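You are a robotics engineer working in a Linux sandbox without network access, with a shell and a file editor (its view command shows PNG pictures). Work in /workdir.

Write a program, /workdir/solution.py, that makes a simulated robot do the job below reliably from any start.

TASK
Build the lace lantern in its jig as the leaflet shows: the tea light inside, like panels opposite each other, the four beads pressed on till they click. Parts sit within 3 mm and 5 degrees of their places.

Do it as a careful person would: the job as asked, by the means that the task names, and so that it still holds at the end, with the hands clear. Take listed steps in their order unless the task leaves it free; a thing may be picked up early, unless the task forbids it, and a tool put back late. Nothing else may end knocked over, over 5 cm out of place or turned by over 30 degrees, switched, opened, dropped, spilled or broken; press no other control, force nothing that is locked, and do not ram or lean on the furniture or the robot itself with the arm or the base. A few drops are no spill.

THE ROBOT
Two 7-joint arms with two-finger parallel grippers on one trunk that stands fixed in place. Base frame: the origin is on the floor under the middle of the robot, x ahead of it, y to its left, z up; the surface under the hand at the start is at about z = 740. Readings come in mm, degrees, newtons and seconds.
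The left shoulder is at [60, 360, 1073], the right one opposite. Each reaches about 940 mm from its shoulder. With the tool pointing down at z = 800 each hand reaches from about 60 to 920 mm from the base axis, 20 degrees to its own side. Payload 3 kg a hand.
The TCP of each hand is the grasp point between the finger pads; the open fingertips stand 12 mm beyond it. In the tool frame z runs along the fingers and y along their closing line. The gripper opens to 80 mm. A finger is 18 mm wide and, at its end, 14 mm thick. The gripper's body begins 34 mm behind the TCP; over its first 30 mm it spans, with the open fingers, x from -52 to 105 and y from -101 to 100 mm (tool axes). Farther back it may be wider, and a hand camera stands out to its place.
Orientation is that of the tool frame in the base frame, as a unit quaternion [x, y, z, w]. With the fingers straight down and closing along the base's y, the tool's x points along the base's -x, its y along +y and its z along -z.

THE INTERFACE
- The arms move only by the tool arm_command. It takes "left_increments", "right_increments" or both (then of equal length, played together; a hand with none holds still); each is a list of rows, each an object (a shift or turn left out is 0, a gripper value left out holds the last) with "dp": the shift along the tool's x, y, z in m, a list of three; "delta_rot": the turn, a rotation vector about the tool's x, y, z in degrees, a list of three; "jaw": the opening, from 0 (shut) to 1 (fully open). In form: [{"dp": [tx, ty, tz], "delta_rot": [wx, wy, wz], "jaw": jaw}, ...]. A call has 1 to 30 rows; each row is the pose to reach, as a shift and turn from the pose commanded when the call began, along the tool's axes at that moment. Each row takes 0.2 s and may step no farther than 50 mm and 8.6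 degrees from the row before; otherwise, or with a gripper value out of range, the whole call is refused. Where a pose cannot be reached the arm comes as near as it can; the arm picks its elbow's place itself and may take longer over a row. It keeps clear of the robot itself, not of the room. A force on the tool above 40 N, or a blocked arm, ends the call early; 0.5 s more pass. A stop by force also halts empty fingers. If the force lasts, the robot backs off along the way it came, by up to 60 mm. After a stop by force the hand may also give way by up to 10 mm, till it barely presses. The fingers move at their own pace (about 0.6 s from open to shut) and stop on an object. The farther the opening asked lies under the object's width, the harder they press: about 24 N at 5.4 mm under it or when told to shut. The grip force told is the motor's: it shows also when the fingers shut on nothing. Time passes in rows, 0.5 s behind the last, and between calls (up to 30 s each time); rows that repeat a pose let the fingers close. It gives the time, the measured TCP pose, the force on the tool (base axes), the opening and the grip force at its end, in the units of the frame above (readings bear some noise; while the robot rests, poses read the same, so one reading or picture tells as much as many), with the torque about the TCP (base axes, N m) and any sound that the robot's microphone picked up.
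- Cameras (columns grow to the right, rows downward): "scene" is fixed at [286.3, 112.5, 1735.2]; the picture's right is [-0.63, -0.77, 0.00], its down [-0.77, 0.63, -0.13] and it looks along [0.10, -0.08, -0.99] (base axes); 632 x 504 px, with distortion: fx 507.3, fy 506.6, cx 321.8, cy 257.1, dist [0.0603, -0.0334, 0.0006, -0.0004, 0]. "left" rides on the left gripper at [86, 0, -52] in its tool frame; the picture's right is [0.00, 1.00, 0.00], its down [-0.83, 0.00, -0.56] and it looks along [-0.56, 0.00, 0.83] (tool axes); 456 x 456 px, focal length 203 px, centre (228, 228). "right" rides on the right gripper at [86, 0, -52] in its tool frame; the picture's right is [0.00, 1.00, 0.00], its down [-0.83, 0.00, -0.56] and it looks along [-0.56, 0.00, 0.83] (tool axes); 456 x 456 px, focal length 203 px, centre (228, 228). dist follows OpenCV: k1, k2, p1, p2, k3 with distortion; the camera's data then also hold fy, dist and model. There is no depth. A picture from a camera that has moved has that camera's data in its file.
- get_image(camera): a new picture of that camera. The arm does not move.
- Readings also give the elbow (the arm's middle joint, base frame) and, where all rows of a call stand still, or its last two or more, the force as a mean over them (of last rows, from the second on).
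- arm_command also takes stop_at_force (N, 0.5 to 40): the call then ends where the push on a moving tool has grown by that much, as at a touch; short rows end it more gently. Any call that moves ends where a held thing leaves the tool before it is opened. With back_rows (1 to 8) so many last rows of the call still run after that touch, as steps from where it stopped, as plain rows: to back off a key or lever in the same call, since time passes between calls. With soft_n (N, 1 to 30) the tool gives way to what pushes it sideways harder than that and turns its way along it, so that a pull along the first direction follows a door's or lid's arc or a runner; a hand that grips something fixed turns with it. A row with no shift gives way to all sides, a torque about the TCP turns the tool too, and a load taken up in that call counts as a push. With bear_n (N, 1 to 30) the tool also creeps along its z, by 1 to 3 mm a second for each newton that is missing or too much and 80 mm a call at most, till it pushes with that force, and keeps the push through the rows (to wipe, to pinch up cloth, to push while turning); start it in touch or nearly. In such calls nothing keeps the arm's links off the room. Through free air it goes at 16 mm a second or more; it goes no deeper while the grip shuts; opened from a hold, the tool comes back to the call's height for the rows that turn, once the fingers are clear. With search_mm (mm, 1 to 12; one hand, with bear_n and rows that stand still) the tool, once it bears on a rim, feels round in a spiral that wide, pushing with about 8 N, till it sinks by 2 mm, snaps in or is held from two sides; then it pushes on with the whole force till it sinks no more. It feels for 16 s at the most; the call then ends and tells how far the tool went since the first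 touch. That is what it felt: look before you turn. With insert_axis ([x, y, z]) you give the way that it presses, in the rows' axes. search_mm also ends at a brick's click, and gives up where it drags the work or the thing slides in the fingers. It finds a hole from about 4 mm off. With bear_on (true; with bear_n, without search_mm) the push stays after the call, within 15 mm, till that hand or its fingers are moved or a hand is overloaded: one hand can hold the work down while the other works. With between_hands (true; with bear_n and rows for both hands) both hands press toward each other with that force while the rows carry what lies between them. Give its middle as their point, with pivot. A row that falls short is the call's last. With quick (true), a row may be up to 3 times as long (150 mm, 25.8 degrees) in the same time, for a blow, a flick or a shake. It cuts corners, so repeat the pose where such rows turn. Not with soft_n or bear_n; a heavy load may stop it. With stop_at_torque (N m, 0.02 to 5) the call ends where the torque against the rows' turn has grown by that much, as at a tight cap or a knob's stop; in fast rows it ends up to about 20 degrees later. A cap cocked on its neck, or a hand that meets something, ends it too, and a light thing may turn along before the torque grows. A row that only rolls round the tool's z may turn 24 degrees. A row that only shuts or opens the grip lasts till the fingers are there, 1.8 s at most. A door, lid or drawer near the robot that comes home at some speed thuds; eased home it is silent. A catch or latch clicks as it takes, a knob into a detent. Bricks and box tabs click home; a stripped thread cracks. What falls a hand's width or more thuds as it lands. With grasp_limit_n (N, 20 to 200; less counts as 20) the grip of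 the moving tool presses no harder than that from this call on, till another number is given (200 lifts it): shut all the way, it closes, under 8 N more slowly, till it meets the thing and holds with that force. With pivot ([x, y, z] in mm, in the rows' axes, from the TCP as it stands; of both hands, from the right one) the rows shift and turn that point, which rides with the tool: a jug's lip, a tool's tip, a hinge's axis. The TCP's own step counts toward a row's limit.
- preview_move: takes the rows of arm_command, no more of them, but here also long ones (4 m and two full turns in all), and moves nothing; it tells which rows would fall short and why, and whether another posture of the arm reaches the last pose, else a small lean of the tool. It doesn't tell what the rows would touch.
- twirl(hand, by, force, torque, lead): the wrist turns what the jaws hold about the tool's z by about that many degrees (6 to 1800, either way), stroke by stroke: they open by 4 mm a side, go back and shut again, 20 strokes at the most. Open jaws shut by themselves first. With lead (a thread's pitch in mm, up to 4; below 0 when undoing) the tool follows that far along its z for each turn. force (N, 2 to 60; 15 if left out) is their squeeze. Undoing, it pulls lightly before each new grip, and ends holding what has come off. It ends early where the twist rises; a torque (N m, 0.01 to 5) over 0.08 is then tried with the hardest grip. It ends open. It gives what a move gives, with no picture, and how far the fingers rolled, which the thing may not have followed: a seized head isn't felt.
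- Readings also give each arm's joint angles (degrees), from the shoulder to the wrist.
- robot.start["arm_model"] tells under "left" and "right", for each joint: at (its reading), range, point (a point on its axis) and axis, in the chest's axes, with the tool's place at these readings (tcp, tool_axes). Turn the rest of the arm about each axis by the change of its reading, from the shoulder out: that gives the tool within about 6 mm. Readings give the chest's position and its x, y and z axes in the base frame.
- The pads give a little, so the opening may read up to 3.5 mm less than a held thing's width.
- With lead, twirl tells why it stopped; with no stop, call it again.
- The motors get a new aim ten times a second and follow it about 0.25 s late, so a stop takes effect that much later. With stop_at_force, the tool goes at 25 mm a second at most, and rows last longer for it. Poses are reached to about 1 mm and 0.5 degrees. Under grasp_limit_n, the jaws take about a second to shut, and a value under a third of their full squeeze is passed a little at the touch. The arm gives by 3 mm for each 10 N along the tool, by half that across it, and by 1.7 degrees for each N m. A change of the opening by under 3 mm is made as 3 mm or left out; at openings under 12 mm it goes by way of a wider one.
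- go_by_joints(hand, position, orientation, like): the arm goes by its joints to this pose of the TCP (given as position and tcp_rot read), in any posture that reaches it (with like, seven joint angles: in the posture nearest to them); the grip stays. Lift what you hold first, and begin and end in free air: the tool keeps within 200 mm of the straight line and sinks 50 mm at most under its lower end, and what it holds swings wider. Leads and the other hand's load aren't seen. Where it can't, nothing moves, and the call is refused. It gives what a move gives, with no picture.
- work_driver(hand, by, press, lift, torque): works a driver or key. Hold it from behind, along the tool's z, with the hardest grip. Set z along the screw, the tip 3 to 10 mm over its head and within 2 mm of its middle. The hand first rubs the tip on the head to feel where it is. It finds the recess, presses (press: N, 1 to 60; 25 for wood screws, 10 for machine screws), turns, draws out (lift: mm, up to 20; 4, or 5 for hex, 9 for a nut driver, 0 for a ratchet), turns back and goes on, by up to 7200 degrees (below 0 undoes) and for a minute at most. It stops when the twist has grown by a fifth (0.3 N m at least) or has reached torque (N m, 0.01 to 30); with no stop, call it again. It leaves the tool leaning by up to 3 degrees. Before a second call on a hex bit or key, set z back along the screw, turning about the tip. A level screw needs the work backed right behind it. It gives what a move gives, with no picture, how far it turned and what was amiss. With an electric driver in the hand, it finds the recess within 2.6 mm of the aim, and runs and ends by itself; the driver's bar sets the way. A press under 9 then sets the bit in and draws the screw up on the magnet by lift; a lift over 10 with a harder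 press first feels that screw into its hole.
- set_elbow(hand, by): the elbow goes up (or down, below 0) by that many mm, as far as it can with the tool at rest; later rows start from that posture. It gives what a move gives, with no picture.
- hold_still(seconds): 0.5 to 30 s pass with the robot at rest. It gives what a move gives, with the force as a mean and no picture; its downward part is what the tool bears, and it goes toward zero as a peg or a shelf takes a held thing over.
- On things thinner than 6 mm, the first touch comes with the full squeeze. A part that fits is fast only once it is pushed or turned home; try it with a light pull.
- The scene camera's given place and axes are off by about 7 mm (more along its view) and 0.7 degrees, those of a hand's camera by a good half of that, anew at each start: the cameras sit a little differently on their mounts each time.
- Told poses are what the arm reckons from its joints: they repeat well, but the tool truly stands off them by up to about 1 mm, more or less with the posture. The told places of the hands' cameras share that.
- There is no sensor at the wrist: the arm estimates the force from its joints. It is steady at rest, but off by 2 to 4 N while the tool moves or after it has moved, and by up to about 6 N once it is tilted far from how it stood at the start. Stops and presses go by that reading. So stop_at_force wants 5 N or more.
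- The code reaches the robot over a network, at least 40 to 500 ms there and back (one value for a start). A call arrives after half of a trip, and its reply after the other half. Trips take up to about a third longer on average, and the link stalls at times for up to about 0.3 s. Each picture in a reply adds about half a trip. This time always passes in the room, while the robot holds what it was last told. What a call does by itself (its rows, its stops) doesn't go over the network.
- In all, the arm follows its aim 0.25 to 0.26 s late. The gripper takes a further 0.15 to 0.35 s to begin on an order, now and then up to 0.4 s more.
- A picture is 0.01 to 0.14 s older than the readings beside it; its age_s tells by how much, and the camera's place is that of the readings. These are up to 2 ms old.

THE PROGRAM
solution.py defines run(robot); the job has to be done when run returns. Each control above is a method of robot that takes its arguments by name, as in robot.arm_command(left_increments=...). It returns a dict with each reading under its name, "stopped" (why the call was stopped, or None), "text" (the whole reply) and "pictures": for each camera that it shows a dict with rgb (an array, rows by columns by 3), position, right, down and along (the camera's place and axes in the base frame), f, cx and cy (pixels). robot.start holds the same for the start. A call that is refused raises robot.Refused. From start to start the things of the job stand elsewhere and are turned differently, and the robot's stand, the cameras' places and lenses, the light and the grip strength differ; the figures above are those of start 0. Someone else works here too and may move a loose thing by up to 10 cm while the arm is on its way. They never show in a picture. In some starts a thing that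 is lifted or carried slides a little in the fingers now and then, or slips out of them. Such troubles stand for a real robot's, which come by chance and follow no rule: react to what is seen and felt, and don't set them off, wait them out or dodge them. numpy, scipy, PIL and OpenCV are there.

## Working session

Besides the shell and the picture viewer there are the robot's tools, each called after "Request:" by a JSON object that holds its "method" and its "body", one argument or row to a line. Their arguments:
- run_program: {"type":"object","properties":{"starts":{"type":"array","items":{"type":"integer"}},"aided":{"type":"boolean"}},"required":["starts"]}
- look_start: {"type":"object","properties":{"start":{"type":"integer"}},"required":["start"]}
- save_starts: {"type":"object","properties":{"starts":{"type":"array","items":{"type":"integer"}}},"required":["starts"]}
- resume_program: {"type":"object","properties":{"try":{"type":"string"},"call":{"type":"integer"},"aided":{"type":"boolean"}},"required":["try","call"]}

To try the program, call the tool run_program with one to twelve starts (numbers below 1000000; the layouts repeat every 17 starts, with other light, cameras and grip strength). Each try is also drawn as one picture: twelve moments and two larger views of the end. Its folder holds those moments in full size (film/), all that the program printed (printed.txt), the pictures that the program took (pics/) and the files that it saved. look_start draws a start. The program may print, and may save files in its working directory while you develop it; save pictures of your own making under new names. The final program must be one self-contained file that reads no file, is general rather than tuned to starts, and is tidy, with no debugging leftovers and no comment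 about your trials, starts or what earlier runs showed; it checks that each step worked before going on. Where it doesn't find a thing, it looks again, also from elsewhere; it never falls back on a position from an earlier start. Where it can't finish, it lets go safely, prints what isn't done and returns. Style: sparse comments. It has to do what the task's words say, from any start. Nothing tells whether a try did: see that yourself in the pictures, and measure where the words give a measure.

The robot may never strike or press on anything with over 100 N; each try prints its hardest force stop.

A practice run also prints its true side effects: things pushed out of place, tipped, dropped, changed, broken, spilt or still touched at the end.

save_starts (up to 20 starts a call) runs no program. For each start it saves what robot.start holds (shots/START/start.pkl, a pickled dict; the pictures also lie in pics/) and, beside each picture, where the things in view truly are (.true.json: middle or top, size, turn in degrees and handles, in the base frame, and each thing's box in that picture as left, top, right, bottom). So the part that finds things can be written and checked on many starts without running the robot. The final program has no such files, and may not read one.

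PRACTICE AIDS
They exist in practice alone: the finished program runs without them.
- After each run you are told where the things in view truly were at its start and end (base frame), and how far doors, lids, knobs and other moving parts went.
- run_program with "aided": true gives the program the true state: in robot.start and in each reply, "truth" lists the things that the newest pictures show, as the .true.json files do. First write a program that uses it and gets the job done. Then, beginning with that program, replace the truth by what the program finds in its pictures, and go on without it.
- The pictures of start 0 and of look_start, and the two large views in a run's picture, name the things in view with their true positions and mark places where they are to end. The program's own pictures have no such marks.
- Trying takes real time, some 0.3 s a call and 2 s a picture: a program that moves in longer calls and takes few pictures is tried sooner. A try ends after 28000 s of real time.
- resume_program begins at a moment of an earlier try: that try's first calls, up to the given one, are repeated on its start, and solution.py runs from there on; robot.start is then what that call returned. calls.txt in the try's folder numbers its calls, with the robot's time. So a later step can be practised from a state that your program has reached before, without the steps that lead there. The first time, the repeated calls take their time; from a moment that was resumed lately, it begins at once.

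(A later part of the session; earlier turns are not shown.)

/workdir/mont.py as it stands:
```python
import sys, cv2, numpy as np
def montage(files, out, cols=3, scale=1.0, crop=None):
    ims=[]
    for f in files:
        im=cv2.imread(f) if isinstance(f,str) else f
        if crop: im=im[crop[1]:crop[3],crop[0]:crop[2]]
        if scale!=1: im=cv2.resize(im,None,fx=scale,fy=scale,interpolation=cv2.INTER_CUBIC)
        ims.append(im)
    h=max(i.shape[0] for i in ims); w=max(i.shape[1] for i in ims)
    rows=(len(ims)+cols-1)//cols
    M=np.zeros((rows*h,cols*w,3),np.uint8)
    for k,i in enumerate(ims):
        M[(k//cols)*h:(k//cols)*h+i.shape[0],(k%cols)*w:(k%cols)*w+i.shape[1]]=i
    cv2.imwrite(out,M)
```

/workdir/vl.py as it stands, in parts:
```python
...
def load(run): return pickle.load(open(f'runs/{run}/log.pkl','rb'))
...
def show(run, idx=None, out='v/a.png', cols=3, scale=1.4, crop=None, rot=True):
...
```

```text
panel over 259.9 w 1.2 (array([-1.3,  0.1, 48.6]), 0, -90.0, [454.0, -14.0, 940.0]) None []
panel dump 264.8 w 1.2 (array([-0.3, -0.3, 48.9]), 0, -90.0, [503.0, -455.0, 939.0]) None []

start 11: the program ran to its end; ended at 233 s after 151 calls; force stops 0; side effects: none; picture: runs/011_start11/film.png
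truly, at the start (base frame, mm): lantern post middle [614.0, 115.0, 813.0], turned -90.0 degrees; lantern post middle [614.0, 175.0, 813.0], turned -90.0 degrees; lantern post middle [554.0, 115.0, 813.0], turned -90.0 degrees; lantern post middle [554.0, 175.0, 813.0], turned -90.0 degrees; pink lace panel middle [629.0, -175.0, 796.0], turned -90.0 degrees; pink lace panel middle [525.0, -175.0, 796.0], turned -90.0 degrees; teal lace panel middle [577.0, -175.0, 796.0], turned -90.0 degrees; teal lace panel middle [473.0, -175.0, 796.0], turned -90.0 degrees; battery tea light middle [424.0, 21.0, 767.0], turned 54.0 degrees; lantern top frame middle [444.0, 215.0, 760.0], turned -90.0 degrees; lantern roof middle [530.0, -334.0, 771.0], turned -71.0 degrees; pearl end bead middle [517.0, 136.0, 757.0], turned 162.0 degrees; pearl end bead middle [366.0, 84.0, 757.0], turned 169.0 degrees; pearl end bead middle [389.0, -179.0, 757.0], turned -153.0 degrees; pearl end bead middle [661.0, -233.0, 757.0], turned 122.0 degrees; lantern base middle [554.0, -15.0, 757.0], turned -90.0 degrees
truly, at the end (base frame, mm): lantern post middle [574.0, 404.0, 803.0], turned -90.0 degrees; lantern post middle [634.0, 406.0, 803.0], turned -90.0 degrees; lantern post middle [454.0, 405.0, 803.0], turned -90.0 degrees; lantern post middle [516.0, 406.0, 803.0], turned -90.0 degrees; pink lace panel middle [658.0, -455.0, 741.0], turned -90.0 degrees; pink lace panel middle [557.0, -455.0, 741.0], turned -90.0 degrees; teal lace panel middle [502.0, -457.0, 743.0], turned -90.0 degrees; teal lace panel middle [401.0, -455.0, 741.0], turned -90.0 degrees; battery tea light middle [424.0, 21.0, 767.0], turned 54.0 degrees; lantern top frame middle [606.0, 235.0, 760.0], turned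 -90.0 degrees; lantern roof middle [530.0, -334.0, 771.0], turned -71.0 degrees; pearl end bead middle [517.0, 136.0, 757.0], turned 162.0 degrees; pearl end bead middle [366.0, 84.0, 757.0], turned 169.0 degrees; pearl end bead middle [389.0, -179.0, 757.0], turned -153.0 degrees; pearl end bead middle [661.0, -233.0, 757.0], turned 122.0 degrees
post lift 53.5 w 15.8 (array([-1. ,  0.7, 37.2]), 0, -90.0, [554.0, 116.0, 838.0]) None []
post over 57.1 w 15.8 (array([-0.9,  0. , 37.2]), 0, -90.0, [555.0, -15.0, 963.0]) None []
post dump 61.4 w 15.8 (array([-0.7, -0.1, 37.7]), 0, -90.0, [456.0, 405.0, 964.0]) None []
post lift 74.4 w 15.8 (array([-2.6,  0.9, 36.8]), 0, -90.0, [554.0, 175.0, 838.0]) None []
post over 78.5 w 15.8 (array([-2.8,  0.9, 37.5]), 0, -90.0, [556.0, -15.0, 962.0]) None []
post dump 82.6 w 15.8 (array([-2.2,  0.7, 36.9]), 0, -90.0, [517.0, 406.0, 966.0]) None []
post lift 94.0 w 15.8 (array([-1.3,  0.1, 37.9]), 0, -90.0, [614.0, 116.0, 839.0]) None []
post over 97.5 w 15.8 (array([-1.2,  0.5, 38.3]), 0, -90.0, [555.0, -15.0, 963.0]) None []
post dump 101.6 w 15.8 (array([-0.1,  0.4, 37.6]), 0, -90.0, [574.0, 406.0, 962.0]) None []
post lift 114.3 w 15.8 (array([-0.3,  0.1, 37.5]), 0, -90.0, [614.0, 176.0, 838.0]) None []
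post over 118.4 w 15.8 (array([-1.1,  0.3, 37.6]), 0, -90.0, [555.0, -15.0, 963.0]) None []
post dump 122.7 w 15.8 (array([-0.3,  0.2, 37.7]), 0, -90.0, [635.0, 406.0, 963.0]) None []
frame lift 135.3 w 26.5 (array([ -1.2, -39.6,   4.1]), 0, -90.0, [444.0, 216.0, 785.0]) None []
frame over 140.0 w 26.5 (array([ -2.1, -39.7,   4.1]), 0, -90.0, [555.0, -55.0, 910.0]) None []
frame dump 143.1 w 26.5 (array([ -1.2, -40.1,   4.1]), 0, -90.0, [607.0, 235.0, 909.0]) None []
panel lift 158.2 w 1.5 (array([ 0. ,  0. , 42.5]), 0, -90.0, [473.0, -175.0, 820.0]) None []
panel over 162.2 w 1.5 (array([-0.5, -0.5, 42.6]), 0, -90.0, [554.0, -14.0, 946.0]) None []
panel dump 166.7 w 1.5 (array([ 0.5, -0.1, 41.7]), 0, -90.0, [454.0, -456.0, 946.0]) None []
panel lift 178.3 w 1.5 (array([ 0.1, -0.1, 41.7]), 0, -90.0, [526.0, -175.0, 821.0]) None []
panel over 182.2 w 1.5 (array([-1. ,  0.1, 42.5]), 0, -90.0, [554.0, -14.0, 946.0]) None []
panel dump 186.5 w 1.5 (array([-0.2,  0. , 41.7]), 0, -90.0, [505.0, -455.0, 944.0]) None []
panel lift 199.9 w 1.5 (array([ 0.9, -0.7, 42.2]), 1, -90.0, [578.0, -175.0, 821.0]) None []
panel over 203.8 w 1.5 (array([-0.2, -0.7, 41.9]), 1, -90.0, [554.0, -15.0, 946.0]) None []
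panel dump 208.1 w 1.5 (array([ 1.1, -0.1, 42.8]), 1, -90.0, [554.0, -455.0, 946.0]) None []
panel lift 219.9 w 1.5 (array([ 0.5,  0.1, 42.5]), 0, -90.0, [629.0, -175.0, 821.0]) None []
panel over 224.0 w 1.5 (array([-0. , -0.3, 42.4]), 0, -90.0, [555.0, -15.0, 945.0]) None []
panel dump 228.3 w 1.5 (array([ 0.2, -0.2, 42.2]), 0, -90.0, [603.0, -455.0, 947.0]) None []

start 12: the program ran to its end; ended at 246 s after 151 calls; force stops 1, the hardest at 40 N; side effects: none; picture: runs/011_start12/film.png
truly, at the start (base frame, mm): lantern post middle [564.0, 215.0, 813.0], turned -90.0 degrees; lantern post middle [564.0, 275.0, 813.0], turned -90.0 degrees; lantern post middle [504.0, 215.0, 813.0], turned -90.0 degrees; lantern post middle [504.0, 275.0, 813.0], turned -90.0 degrees; pink lace panel middle [579.0, -75.0, 796.0], turned -90.0 degrees; pink lace panel middle [475.0, -75.0, 796.0], turned -90.0 degrees; teal lace panel middle [527.0, -75.0, 796.0], turned -90.0 degrees; teal lace panel middle [423.0, -75.0, 796.0], turned -90.0 degrees; battery tea light middle [399.0, 151.0, 767.0], turned 136.0 degrees; lantern top frame middle [394.0, 315.0, 760.0], turned -90.0 degrees; lantern roof middle [454.0, -188.0, 771.0], turned -105.0 degrees; pearl end bead middle [586.0, -167.0, 757.0], turned -93.0 degrees; pearl end bead middle [418.0, -7.0, 757.0], turned 17.0 degrees; pearl end bead middle [305.0, 195.0, 749.0], turned 154.0 degrees; pearl end bead middle [331.0, 109.0, 757.0], turned -40.0 degrees; lantern base middle [504.0, 85.0, 757.0], turned -90.0 degrees
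truly, at the end (base frame, mm): lantern post middle [526.0, 506.0, 803.0], turned -90.0 degrees; lantern post middle [585.0, 505.0, 803.0], turned -90.0 degrees; lantern post middle [405.0, 504.0, 803.0], turned -90.0 degrees; lantern post middle [465.0, 505.0, 803.0], turned -90.0 degrees; pink lace panel middle [502.0, -354.0, 744.0], turned -90.0 degrees; pink lace panel middle [401.0, -356.0, 743.0], turned -90.0 degrees; teal lace panel middle [443.0, -354.0, 745.0], turned -90.0 degrees; teal lace panel middle [457.0, -355.0, 741.0], turned -90.0 degrees; battery tea light middle [399.0, 151.0, 767.0], turned 136.0 degrees; lantern top frame middle [556.0, 334.0, 760.0], turned -90.0 degrees; lantern roof middle [454.0, -188.0, 771.0], turned -105.0 degrees; pearl end bead middle [586.0, -167.0, 757.0], turned -93.0 degrees; pearl end bead middle [418.0, -7.0, 757.0], turned 17.0 degrees; pearl end bead middle [305.0, 195.0, 749.0], turned 154.0 degrees; pearl end bead middle [331.0, 109.0, 757.0], turned -40.0 degrees
post lift 54.8 w 15.7 (array([-0.8,  0.2, 38.1]), 0, -90.0, [504.0, 216.0, 839.0]) None []
post over 58.7 w 15.7 (array([-0.8,  0.1, 37.9]), 0, -90.0, [505.0, 85.0, 964.0]) None []
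post dump 63.1 w 15.7 (array([-0.9, -0.2, 38.1]), 0, -90.0, [404.0, 505.0, 963.0]) None []
post lift 76.4 w 15.7 (array([-1. , -0.4, 37.5]), 0, -90.0, [504.0, 275.0, 838.0]) None []
post over 80.7 w 15.7 (array([-1.5,  0.3, 37.4]), 0, -90.0, [504.0, 85.0, 963.0]) None []
post dump 85.0 w 15.7 (array([-1.2,  0. , 37.5]), 0, -90.0, [466.0, 505.0, 965.0]) None []
post lift 98.4 w 15.7 (array([-0.7,  0. , 37. ]), 0, -90.0, [564.0, 215.0, 839.0]) None []
post over 102.5 w 15.7 (array([-1.1, -0.2, 37.6]), 0, -90.0, [505.0, 85.0, 963.0]) None []
post dump 106.8 w 15.7 (array([-1.5,  0.4, 37. ]), 0, -90.0, [526.0, 505.0, 965.0]) None []
post lift 118.3 w 15.7 (array([-0.3,  0.1, 36.7]), 0, -90.0, [564.0, 276.0, 839.0]) None []
post over 122.5 w 15.7 (array([-0.7,  0.4, 36.7]), 0, -90.0, [505.0, 85.0, 964.0]) None []
post dump 127.0 w 15.7 (array([-0.9,  0.2, 37.1]), 0, -90.0, [584.0, 506.0, 962.0]) None []
frame lift 140.3 w 26.2 (array([ -1.9, -39.9,   3. ]), 0, -90.0, [394.0, 316.0, 785.0]) None []
frame over 145.2 w 26.2 (array([ -2.2, -39.9,   3.5]), 0, -90.0, [506.0, 45.0, 911.0]) None []
frame dump 148.4 w 26.2 (array([ -1.3, -39.9,   2.9]), 0, -90.0, [555.0, 335.0, 910.0]) None []
panel lift 164.3 w 1.0 (array([-0.3,  0.2, 42. ]), 0, -90.0, [425.0, -75.0, 821.0]) None []
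panel over 168.7 w 1.0 (array([ 0.1, -0.5, 43.1]), 0, -90.0, [504.0, 85.0, 945.0]) None []
panel dump 173.3 w 1.0 (array([-0.2,  0.2, 42.2]), 0, -90.0, [404.0, -354.0, 946.0]) None []
panel lift 187.4 w 1.4 (array([ 1.4, -0.8, 42.2]), 1, -90.0, [475.0, -75.0, 821.0]) None []
panel over 192.3 w 1.4 (array([ 0.9, -1.1, 42.5]), 1, -90.0, [505.0, 83.0, 946.0]) None []
panel dump 197.7 w 1.0 (array([ 0.9, -0.4, 42.9]), 0, -90.0, [455.0, -355.0, 944.0]) None []
panel lift 211.6 w 1.4 (array([ 1.3, -0.7, 41.9]), 0, -90.0, [527.0, -75.0, 821.0]) None []
panel over 215.7 w 1.4 (array([ 0.4,  0.4, 42.2]), 0, -90.0, [503.0, 84.0, 946.0]) None []
panel dump 220.1 w 1.4 (array([ 1.7, -0.6, 42. ]), 0, -90.0, [506.0, -356.0, 945.0]) None []
panel lift 232.7 w 1.4 (array([-0.5, -0.7, 42.2]), 0, -90.0, [580.0, -75.0, 821.0]) None []
panel over 236.8 w 1.4 (array([-1.3, -0.4, 41.2]), 0, -90.0, [505.0, 86.0, 946.0]) None []
panel dump 241.4 w 1.4 (array([-1.2,  0.1, 41.7]), 0, -90.0, [554.0, -354.0, 946.0]) None []
```

```bash
cd /workdir; ls; cat lib0.py; cat vl.py
```

```text
cal0.py
lib0.py
mont.py
pics
runs
shots
solution.py
start0
v
vl.py
import numpy as np, cv2, pickle
from scipy.spatial.transform import Rotation as Rot

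DOWN = np.diag([-1.0, 1.0, -1.0])

def ori(yaw=0.0, pitch=0.0, roll=0.0):
    """Tool down, turned by yaw about the vertical; pitch > 0 swings the fingers away from the camera's side."""
    return (Rot.from_euler('z', yaw, degrees=True).as_matrix() @ Rot.from_euler('y', -pitch, degrees=True).as_matrix()
            @ Rot.from_euler('x', roll, degrees=True).as_matrix() @ DOWN)

class Bot:
    def __init__(s, robot):
        s.r = robot; s.last = robot.start; s.log = []
    def pose(s, h):
        return np.array(s.last[h + '_position'], float), Rot.from_quat(s.last[h + '_tcp_rot']).as_matrix()
    def cmd(s, h, rows, **kw):
        s.last = s.r.arm_command(**{h + '_increments': rows}, **kw)
        return s.last
    def move(s, h, p=None, R=None, jaw=None, step=40.0, turn=8.0, hold=0, **kw):
        while True:
            p0, R0 = s.pose(h)
            pt = p0 if p is None else np.array(p, float)
            Rt = R0 if R is None else R
            d = R0.T @ (pt - p0); w = Rot.from_matrix(R0.T @ Rt).as_rotvec(degrees=True)
            n = max(1, int(np.ceil(max(np.linalg.norm(d) / step, np.linalg.norm(w) / turn))))
            m = min(n, 30 - hold)
            rows = [dict(dp=list(d * k / n / 1000), delta_rot=list(w * k / n)) for k in range(1, m + 1)]
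            rows += [dict(rows[-1]) for _ in range(hold)]
            if jaw is not None:
                for r in rows: r['jaw'] = float(np.clip(jaw / 80, 0, 1))
            out = s.cmd(h, rows, **kw)
            if m == n or out['stopped']: return out
    def snap(s, cam, tag=''):
        o = s.r.get_image(camera=cam)
        pic = o['pictures'][cam]
        s.log.append((tag, cam, pic, {k: v for k, v in s.last.items() if k not in ('pictures', 'arm_model')}))
        return pic
    def save(s):
        pickle.dump(s.log, open('log.pkl', 'wb'))
    def show(s, h, tag=''):
        l = s.last
        print(tag, 't', l['time_s'], l[h + '_position'], l[h + '_tcp_rot'], 'F', l[h + '_contact_force'], 'T', l[h + '_wrist_torque'], 'w', l[h + '_gripper_width'], 'g', l[h + '_grasp_force'], l['stopped'], l.get('sound'))

CAMP = np.array([86., 0, -52])
def view(b, h, target, dist, yaw, pitch, up=12, tag='', roll=0, **kw):
    R = ori(yaw, pitch, roll)
    a = np.radians(34.2 - up)
    ray = R @ np.array([-np.sin(a), 0, np.cos(a)])
    p = np.array(target) - ray * dist - R @ CAMP
    b.move(h, p, R, hold=2, **kw)
    return b.snap(h, tag)

def rz(a): return Rot.from_euler('z', a, degrees=True).as_matrix()
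def settle(b, h, p, R, tip=(0, 0, 0), tol=0.2, tries=14, ztol=0.8):
    tip = np.array(tip, float); p = np.array(p, float)
    b.move(h, p, R, hold=1)
    for k in range(tries):
        q, S = b.pose(h)
        e = q + S @ tip - p - R @ tip
        if np.hypot(e[0], e[1]) < tol and abs(e[2]) < ztol: break
        d = S.T @ (-e); w = Rot.from_matrix(S.T @ R).as_rotvec(degrees=True)
        up = S.T @ [0, 0, 2.0]
        b.cmd(h, [dict(dp=list((up + d * .6) / 1000))] + [dict(dp=list(d * .6 / 1000))] * 2)
    print('settled', k, e.round(2))
def lower(b, h, d, f=6, step=1.0, **kw):
    q, S = b.pose(h); n = int(np.ceil(d / step))
    return b.cmd(h, [dict(dp=list(S.T @ [0, 0, -d * k / n / 1000])) for k in range(1, n + 1)], stop_at_force=f, **kw)
def extra(b): print('    ', [l for l in b.last['text'].split('\n') if not l.startswith(('left', 'right', 'chest', 'time', 'stopped'))])
import pickle, cv2, numpy as np, sys
from mont import montage
def load(run): return pickle.load(open(f'runs/{run}/log.pkl','rb'))
def bgr(pic): return np.ascontiguousarray(pic['rgb'][...,::-1])
def show(run, idx=None, out='v/a.png', cols=3, scale=1.4, crop=None, rot=True):
    L=load(run); ims=[]
    for i,(tag,cam,pic,st) in enumerate(L):
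        if idx is not None and i not in idx: continue
        im=bgr(pic)
        if rot and cam!='scene': im=cv2.rotate(im,cv2.ROTATE_180)
        if crop: im=im[crop[1]:crop[3],crop[0]:crop[2]]
        im=cv2.resize(im,None,fx=scale,fy=scale,interpolation=cv2.INTER_CUBIC)
        cv2.putText(im,f'{i} {tag}',(5,18),0,0.55,(0,255,255),1)
        ims.append(im)
    montage(ims,out,cols)
def proj(pic,P):
    d=np.asarray(P,float)-pic['position']
    z=d@pic['along']
    return np.stack([pic['cx']+pic['f']*(d@pic['right'])/z, pic['cy']+pic['f']*(d@pic['down'])/z],-1)
def rect(pic,o,u,v,half,s=6,grid=10,gain=1.0):
    o,u,v=map(lambda a:np.array(a,float),(o,u,v))
    hu,hv=half if hasattr(half,'__len__') else (half,half)
    a=np.arange(-hu*s,hu*s+1)/s; b=np.arange(-hv*s,hv*s+1)/s
    P=o+a[None,:,None]*u+b[:,None,None]*v
    uv=proj(pic,P).astype(np.float32)-0.5
    im=cv2.remap(bgr(pic),uv[...,0],uv[...,1],cv2.INTER_CUBIC)
    im=np.clip(im*gain,0,255).astype(np.uint8)
    if grid:
        ov=im.copy()
        for g in np.arange(-(hu//grid)*grid,hu+1,grid): cv2.line(ov,(int((g+hu)*s),0),(int((g+hu)*s),im.shape[0]),(0,255,0) if g else (0,0,255),1)
        for g in np.arange(-(hv//grid)*grid,hv+1,grid): cv2.line(ov,(0,int((g+hv)*s)),(im.shape[1],int((g+hv)*s)),(0,255,0) if g else (0,0,255),1)
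        im=cv2.addWeighted(im,0.7,ov,0.3,0)
    return im
```

```bash
cd /workdir; cat cal0.py; cat solution.py; ls runs; ls runs/011_start1; ls shots/0 shots/0/pics
```

```text
import numpy as np, cv2
from scipy.spatial.transform import Rotation as Rot
from scipy.optimize import least_squares
from vl import load
def rz(a):
    c,s=np.cos(np.radians(a)),np.sin(np.radians(a)); return np.array([[c,-s,0],[s,c,0],[0,0,1.]])
class View:
    def __init__(s,pic):
        s.rgb=pic['rgb'].astype(np.float32); s.gray=s.rgb.mean(2)
        s.p=np.array(pic['position'],float)
        s.R=Rot.from_matrix(np.stack([pic['right'],pic['down'],pic['along']],1)).as_matrix()
        s.f=pic['f']; s.c=np.array([pic['cx'],pic['cy']])-0.5
    def project(s,P,m,df=0):
        R=s.R@Rot.from_rotvec(m[3:],degrees=True).as_matrix()
        d=(P-s.p-s.R@m[:3])@R
        return s.c+(s.f+df)*d[...,:2]/d[...,2:]
def square(c,h,n,inset,sign):
    P=[];N=[]
    for k in range(4):
        R=rz(90*k)
        for t in np.linspace(-h+inset,h-inset,n):
            P.append(c+R@[h,t,0]); N.append(sign*R@[1,0,0])
    return np.array(P),np.array(N)
def base_model(hb=60,hs=5.2,sp=42):
    L=[square(np.zeros(3),hb,24,6,1)]+[square(np.array([a*sp,b*sp,0]),hs,4,2,-1) for a in(-1,1) for b in(-1,1)]
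    return np.vstack([l[0] for l in L]),np.vstack([l[1] for l in L])
def search(img,uv,n,r):
    t=np.arange(-r-1,r+1.01,0.5); tang=n[:,::-1]*[1,-1]
    pr=0
    for o in(-0.7,0,0.7):
        q=(uv[:,None]+t[None,:,None]*n[:,None]+o*tang[:,None]).astype(np.float32)
        pr=pr+cv2.remap(img,q[...,0],q[...,1],cv2.INTER_CUBIC,borderMode=cv2.BORDER_REPLICATE)/3
    g=pr[:,:-2]-pr[:,2:]; k=1+np.argmax(g[:,1:-1],1); i=np.arange(len(uv))
    a,b,c=g[i,k-1],g[i,k],g[i,k+1]
    off=t[1:-1][k]+0.25*(a-c)/np.minimum(a-2*b+c,-1e-6)
    return off,np.where((b>=a)&(b>=c),b,0)
def fit(views,x0,free,ranges=(7,5,3,2,1.5),prior=None):
    x=x0.copy()
    def world(x):
        P,N=base_model(*x[10:13]); R=rz(x[9]); return P@R.T+x[6:9],N@R.T
    for r in ranges:
        P,N=world(x); obs=[]
        for v in views:
            uv=v.project(P,x[:6],x[13]); T=np.cross(N,[0,0,1]); t=v.project(P+T,x[:6],x[13])-uv; n=t[:,::-1]*[1,-1]; n/=np.linalg.norm(n,axis=1)[:,None]
            n*=np.sign(((v.project(P+N,x[:6],x[13])-uv)*n).sum(1))[:,None]
            off,g=search(v.gray,uv,n,r); ok=(g>10)&(uv>4).all(1)&(uv<[452,282]).all(1)
            obs.append((ok,(uv+off[:,None]*n)[ok],n[ok]))
        def res(y,split=False):
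            z=x.copy(); z[free]=y; P,_=world(z)
            L=[((v.project(P[ok],z[:6],z[13])-q)*n).sum(1)+z[14] for v,(ok,q,n) in zip(views,obs)]
            return L if split else np.concatenate(L)
        s=least_squares(res,x[free],loss='cauchy',f_scale=r/5); x[free]=s.x
    return x,res(s.x,True)
if __name__=='__main__':
    np.set_printoptions(precision=2,suppress=True,linewidth=200)
    L=load('004_start0')
    for h in('right','left'):
        V=[View(l[2]) for l in L if l[1]==h and l[0].startswith('cal')]; tags=[l[0] for l in L if l[1]==h and l[0].startswith('cal')]
        x0=np.array([0,0,0,0,0,0,504,-15,766,0,60,5.2,42,0,0.])
        x,r=fit(V,x0,list(range(10))); print(h,x,np.array([np.median(abs(a))*1.48 for a in r]))
        x,r=fit(V,x,list(range(13))+[14],(2,1.5)); print(h,x,np.array([np.median(abs(a))*1.48 for a in r]))
        x2,r=fit(V,x,list(range(15)),(2,1.5)); print(h,x2,np.array([np.median(abs(a))*1.48 for a in r]))
        for v,t in zip(V,tags):
            y,r=fit([v],x,[6,7,8,9],(2,1.5)); print('   ',t,y[6:10]-x[6:10],np.median(abs(r[0]))*1.48,len(r[0]))
import numpy as np, cv2, pickle
from scipy.spatial.transform import Rotation as Rot

DOWN = np.diag([-1.0, 1.0, -1.0])

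def ori(yaw=0.0, pitch=0.0, roll=0.0):
    """Tool down, turned by yaw about the vertical; pitch > 0 swings the fingers away from the camera's side."""
    return (Rot.from_euler('z', yaw, degrees=True).as_matrix() @ Rot.from_euler('y', -pitch, degrees=True).as_matrix()
            @ Rot.from_euler('x', roll, degrees=True).as_matrix() @ DOWN)

class Bot:
    def __init__(s, robot):
        s.r = robot; s.last = robot.start; s.log = []
    def pose(s, h):
        return np.array(s.last[h + '_position'], float), Rot.from_quat(s.last[h + '_tcp_rot']).as_matrix()
    def cmd(s, h, rows, **kw):
        s.last = s.r.arm_command(**{h + '_increments': rows}, **kw)
        return s.last
    def move(s, h, p=None, R=None, jaw=None, step=40.0, turn=8.0, hold=0, **kw):
        while True:
            p0, R0 = s.pose(h)
            pt = p0 if p is None else np.array(p, float)
            Rt = R0 if R is None else R
            d = R0.T @ (pt - p0); w = Rot.from_matrix(R0.T @ Rt).as_rotvec(degrees=True)
            n = max(1, int(np.ceil(max(np.linalg.norm(d) / step, np.linalg.norm(w) / turn))))
            m = min(n, 30 - hold)
            rows = [dict(dp=list(d * k / n / 1000), delta_rot=list(w * k / n)) for k in range(1, m + 1)]
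            rows += [dict(rows[-1]) for _ in range(hold)]
            if jaw is not None:
                for r in rows: r['jaw'] = float(np.clip(jaw / 80, 0, 1))
            out = s.cmd(h, rows, **kw)
            if m == n or out['stopped']: return out
    def snap(s, cam, tag=''):
        o = s.r.get_image(camera=cam)
        pic = o['pictures'][cam]
        s.log.append((tag, cam, pic, {k: v for k, v in s.last.items() if k not in ('pictures', 'arm_model')}))
        return pic
    def save(s):
        pickle.dump(s.log, open('log.pkl', 'wb'))
    def show(s, h, tag=''):
        l = s.last
        print(tag, 't', l['time_s'], l[h + '_position'], l[h + '_tcp_rot'], 'F', l[h + '_contact_force'], 'T', l[h + '_wrist_torque'], 'w', l[h + '_gripper_width'], 'g', l[h + '_grasp_force'], l['stopped'], l.get('sound'))

CAMP = np.array([86., 0, -52])
def view(b, h, target, dist, yaw, pitch, up=12, tag='', roll=0, **kw):
    R = ori(yaw, pitch, roll)
    a = np.radians(34.2 - up)
    ray = R @ np.array([-np.sin(a), 0, np.cos(a)])
    p = np.array(target) - ray * dist - R @ CAMP
    b.move(h, p, R, hold=2, **kw)
    return b.snap(h, tag)

def rz(a): return Rot.from_euler('z', a, degrees=True).as_matrix()
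def settle(b, h, p, R, tip=(0, 0, 0), tol=0.2, tries=14, ztol=0.8):
    tip = np.array(tip, float); p = np.array(p, float)
    b.move(h, p, R, hold=1)
    for k in range(tries):
        q, S = b.pose(h)
        e = q + S @ tip - p - R @ tip
        if np.hypot(e[0], e[1]) < tol and abs(e[2]) < ztol: break
        d = S.T @ (-e); w = Rot.from_matrix(S.T @ R).as_rotvec(degrees=True)
        up = S.T @ [0, 0, 2.0]
        b.cmd(h, [dict(dp=list((up + d * .6) / 1000))] + [dict(dp=list(d * .6 / 1000))] * 2)
    print('settled', k, e.round(2))
def lower(b, h, d, f=6, step=1.0, **kw):
    q, S = b.pose(h); n = int(np.ceil(d / step))
    return b.cmd(h, [dict(dp=list(S.T @ [0, 0, -d * k / n / 1000])) for k in range(1, n + 1)], stop_at_force=f, **kw)
def extra(b): print('    ', [l for l in b.last['text'].split('\n') if not l.startswith(('left', 'right', 'chest', 'time', 'stopped'))])

def run(robot):
    import json
    np.set_printoptions(precision=1, suppress=True, linewidth=200)
    b = Bot(robot)
    T = robot.start['truth']
    def things(o):
        t = o['truth']
        return t['things'] if isinstance(t, dict) else t
    T = things(robot.start)
    posts = sorted([t['centre'] for t in T if 'post' in t['name']])
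    B = np.array([posts[0][0], posts[0][1] - 130, 766.])
    truths = []
    def snap(h, tag):
        o = robot.get_image(camera=h)
        b.log.append((tag, h, o['pictures'][h], dict({k: v for k, v in b.last.items() if k not in ('pictures', 'arm_model')}, truth=things(o))))
        return things(o)
    b.snap = snap
    for h, s in (('left', 1), ('right', -1)):
        b.move(h, [540, 200 * s, 1120], ori(0, -20), hold=1); snap(h, 'first')
    for h, s, o in (('left', 1, 'right'), ('right', -1, 'left')):
        b.move(o, [450, -400 * s, 1080], ori())
        b.move(h, B + [45, 220 * s, 230], ori(0, -20), hold=1); snap(h, 'survey')
        b.move(h, B + [45, 90 * s, 230], ori(0, -20), hold=1); snap(h, 'survey')
        for (d, yaw, pitch) in ((240, 0, -25), (240, -70, -5), (230, 0, 20), (240, 70, -5)):
            view(b, h, B, d, yaw, pitch, tag=f'cal {d} {yaw} {pitch}')
        b.move(h, B + [0, 0, 200], ori())
    b.move('right', [450, -400, 1080], ori())
    def carry(h, name, p, yaw, jaw, dump):
        b.move(h, [p[0], p[1], 990], ori(yaw), jaw=jaw); b.move(h, p, step=25, hold=1)
        b.cmd(h, [dict(jaw=0)]); q, S = b.pose(h)
        def tell(tag):
            t = [t for t in snap(h, name + ' ' + tag) if name in t['name']]
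            q, S = b.pose(h)
            t = min(t, key=lambda t: np.linalg.norm(t['centre'] - q)) if t else None
            print(name, tag, b.last['time_s'], 'w', b.last[h + '_gripper_width'], t and (S.T @ (t['centre'] - q), t['tilt'], t['yaw'], t['centre']), b.last['stopped'], [l for l in b.last['text'].split('\n') if l.startswith('heard')])
            return b.last[h + '_gripper_width'] > 0.5 and not b.last['stopped']
        b.move(h, q + [0, 0, 25], step=8)
        if not tell('lift'): return
        b.move(h, q + [0, 0, 150], step=25)
        if not b.last['stopped']: b.move(h, [B[0], B[1], q[2] + 150], step=25)
        if not tell('over'): b.last = robot.hold_still(seconds=1); tell('after'); return
        b.move(h, [dump[0], dump[1], q[2] + 150], step=25)
        if not tell('dump'): b.last = robot.hold_still(seconds=1); tell('after'); return
        b.move(h, [dump[0], dump[1], q[2] - 5], step=25); b.cmd(h, [dict(jaw=0.6)]); b.move(h, [dump[0], dump[1], 990])
    for k, p in enumerate(posts): carry('left', 'post', [p[0] - 1, p[1] + 1, 851], 0, 34, B + [-100 + 60 * k, 420, 0])
    carry('left', 'frame', B + [-111, 271.5, -2], 0, 42, B + [50, 290, 0])
    b.move('left', [450, 400, 1080], ori())
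    for k, x in enumerate((-81, -29, 23, 75)): carry('right', 'panel', B + [x, -160, 72], 90, 24, B + [-100 + 50 * k, -440, 0])
    b.save()
002_start0
003_start0
004_start0
005_start0
006_start0
007_start0
008_start0
009_start0
010_start0
011_start1
011_start10
011_start11
011_start12
011_start2
011_start3
011_start4
011_start5
011_start6
011_start7
011_start8
011_start9
calls.txt
film
film.png
log.pkl
pics
printed.txt
solution.py
shots/0:
pics
start.pkl

shots/0/pics:
000_left.json
000_left.png
000_left.true.json
000_right.json
000_right.png
000_right.true.json
000_scene.json
000_scene.png
000_scene.true.json
```

View /workdir/start0/pics/000_scene.png

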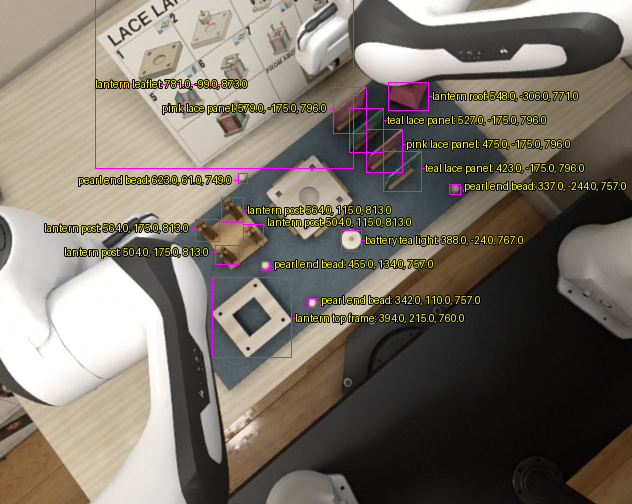

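```bash
cd /workdir; python3 -c "
from vl import *
L=load('011_start3')
print([(i,l[0],l[1]) for i,l in enumerate(L)])
show('011_start3',list(range(0,14)),cols=4,scale=1.0)
print(L[0][3]['truth'])
print({k:v for k,v in L[0][2].items() if k!='rgb'})
"
```

```text
[(0, 'first', 'left'), (1, 'first', 'right'), (2, 'survey', 'left'), (3, 'survey', 'left'), (4, 'cal 240 0 -25', 'left'), (5, 'cal 240 -70 -5', 'left'), (6, 'cal 230 0 20', 'left'), (7, 'cal 240 70 -5', 'left'), (8, 'survey', 'right'), (9, 'survey', 'right'), (10, 'cal 240 0 -25', 'right'), (11, 'cal 240 -70 -5', 'right'), (12, 'cal 230 0 20', 'right'), (13, 'cal 240 70 -5', 'right'), (14, 'post lift', 'left'), (15, 'post over', 'left'), (16, 'post dump', 'left'), (17, 'post lift', 'left'), (18, 'post over', 'left'), (19, 'post dump', 'left'), (20, 'post lift', 'left'), (21, 'post over', 'left'), (22, 'post dump', 'left'), (23, 'post lift', 'left'), (24, 'post over', 'left'), (25, 'post dump', 'left'), (26, 'frame lift', 'left'), (27, 'frame over', 'left'), (28, 'frame dump', 'left'), (29, 'panel lift', 'right'), (30, 'panel over', 'right'), (31, 'panel dump', 'right'), (32, 'panel lift', 'right'), (33, 'panel over', 'right'), (34, 'panel dump', 'right'), (35, 'panel lift', 'right'), (36, 'panel over', 'right'), (37, 'panel dump', 'right'), (38, 'panel lift', 'right'), (39, 'panel over', 'right'), (40, 'panel dump', 'right')]
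[{'name': 'lantern post', 'centre': [614.0, 165.0, 813.0], 'size': [16.0, 16.0, 127.0], 'yaw': -90.0, 'tilt': 0, 'foot_top_z': [750.0, 877.0]}, {'name': 'lantern post', 'centre': [614.0, 225.0, 813.0], 'size': [16.0, 16.0, 127.0], 'yaw': -90.0, 'tilt': 0, 'foot_top_z': [750.0, 877.0]}, {'name': 'lantern post', 'centre': [554.0, 165.0, 813.0], 'size': [16.0, 16.0, 127.0], 'yaw': -90.0, 'tilt': 0, 'foot_top_z': [750.0, 877.0]}, {'name': 'lantern post', 'centre': [554.0, 225.0, 813.0], 'size': [16.0, 16.0, 127.0], 'yaw': -90.0, 'tilt': 0, 'foot_top_z': [750.0, 877.0]}, {'name': 'pink lace panel', 'centre': [629.0, -125.0, 796.0], 'size': [75.0, 2.0, 96.0], 'yaw': -90.0, 'tilt': 0, 'foot_top_z': [748.0, 844.0]}, {'name': 'pink lace panel', 'centre': [525.0, -125.0, 796.0], 'size': [75.0, 2.0, 96.0], 'yaw': -90.0, 'tilt': 0, 'foot_top_z': [748.0, 844.0]}, {'name': 'teal lace panel', 'centre': [577.0, -125.0, 796.0], 'size': [75.0, 2.0, 96.0], 'yaw': -90.0, 'tilt': 0, 'foot_top_z': [748.0, 844.0]}, {'name': 'teal lace panel', 'centre': [473.0, -125.0, 796.0], 'size': [75.0, 2.0, 96.0], 'yaw': -90.0, 'tilt': 0, 'foot_top_z': [748.0, 844.0]}, {'name': 'battery tea light', 'centre': [504.0, 133.0, 767.0], 'size': [38.0, 38.0, 38.0], 'yaw': -172.0, 'tilt': 0, 'foot_top_z': [748.0, 786.0]}, {'name': 'lantern top frame', 'centre': [444.0, 265.0, 760.0], 'size': [108.0, 108.0, 8.0], 'yaw': -90.0, 'tilt': 0, 'foot_top_z': [756.0, 764.0]}, {'name': 'lantern roof', 'centre': [547.0, -261.0, 771.0], 'size': [62.0, 62.0, 47.0], 'yaw': -19.0, 'tilt': 0, 'foot_top_z': [748.0, 795.0]}, {'name': 'pearl end bead', 'centre': [368.0, -171.0, 757.0], 'size': [16.0, 16.0, 19.0], 'yaw': 5.0, 'tilt': 0, 'foot_top_z': [748.0, 767.0]}, {'name': 'pearl end bead', 'centre': [444.0, -37.0, 757.0], 'size':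 [16.0, 16.0, 19.0], 'yaw': 99.0, 'tilt': 0, 'foot_top_z': [748.0, 767.0]}, {'name': 'pearl end bead', 'centre': [355.0, -28.0, 749.0], 'size': [16.0, 16.0, 19.0], 'yaw': 117.0, 'tilt': 0, 'foot_top_z': [740.0, 759.0]}, {'name': 'pearl end bead', 'centre': [397.0, -288.0, 757.0], 'size': [16.0, 16.0, 19.0], 'yaw': 147.0, 'tilt': 0, 'foot_top_z': [748.0, 767.0]}, {'name': 'lantern base', 'centre': [554.0, 35.0, 757.0], 'size': [120.0, 120.0, 18.0], 'yaw': -90.0, 'tilt': 0, 'foot_top_z': [748.0, 766.0]}]
{'position': array([ 476.2,  199.1, 1198.5]), 'right': array([ 0.0027,  1.    , -0.0017]), 'down': array([ 0.9695, -0.0022,  0.2451]), 'along': array([ 0.2451, -0.0022, -0.9695]), 'f': 203.4, 'cx': 228.0, 'cy': 228.0, 'age_s': 0.047}
```

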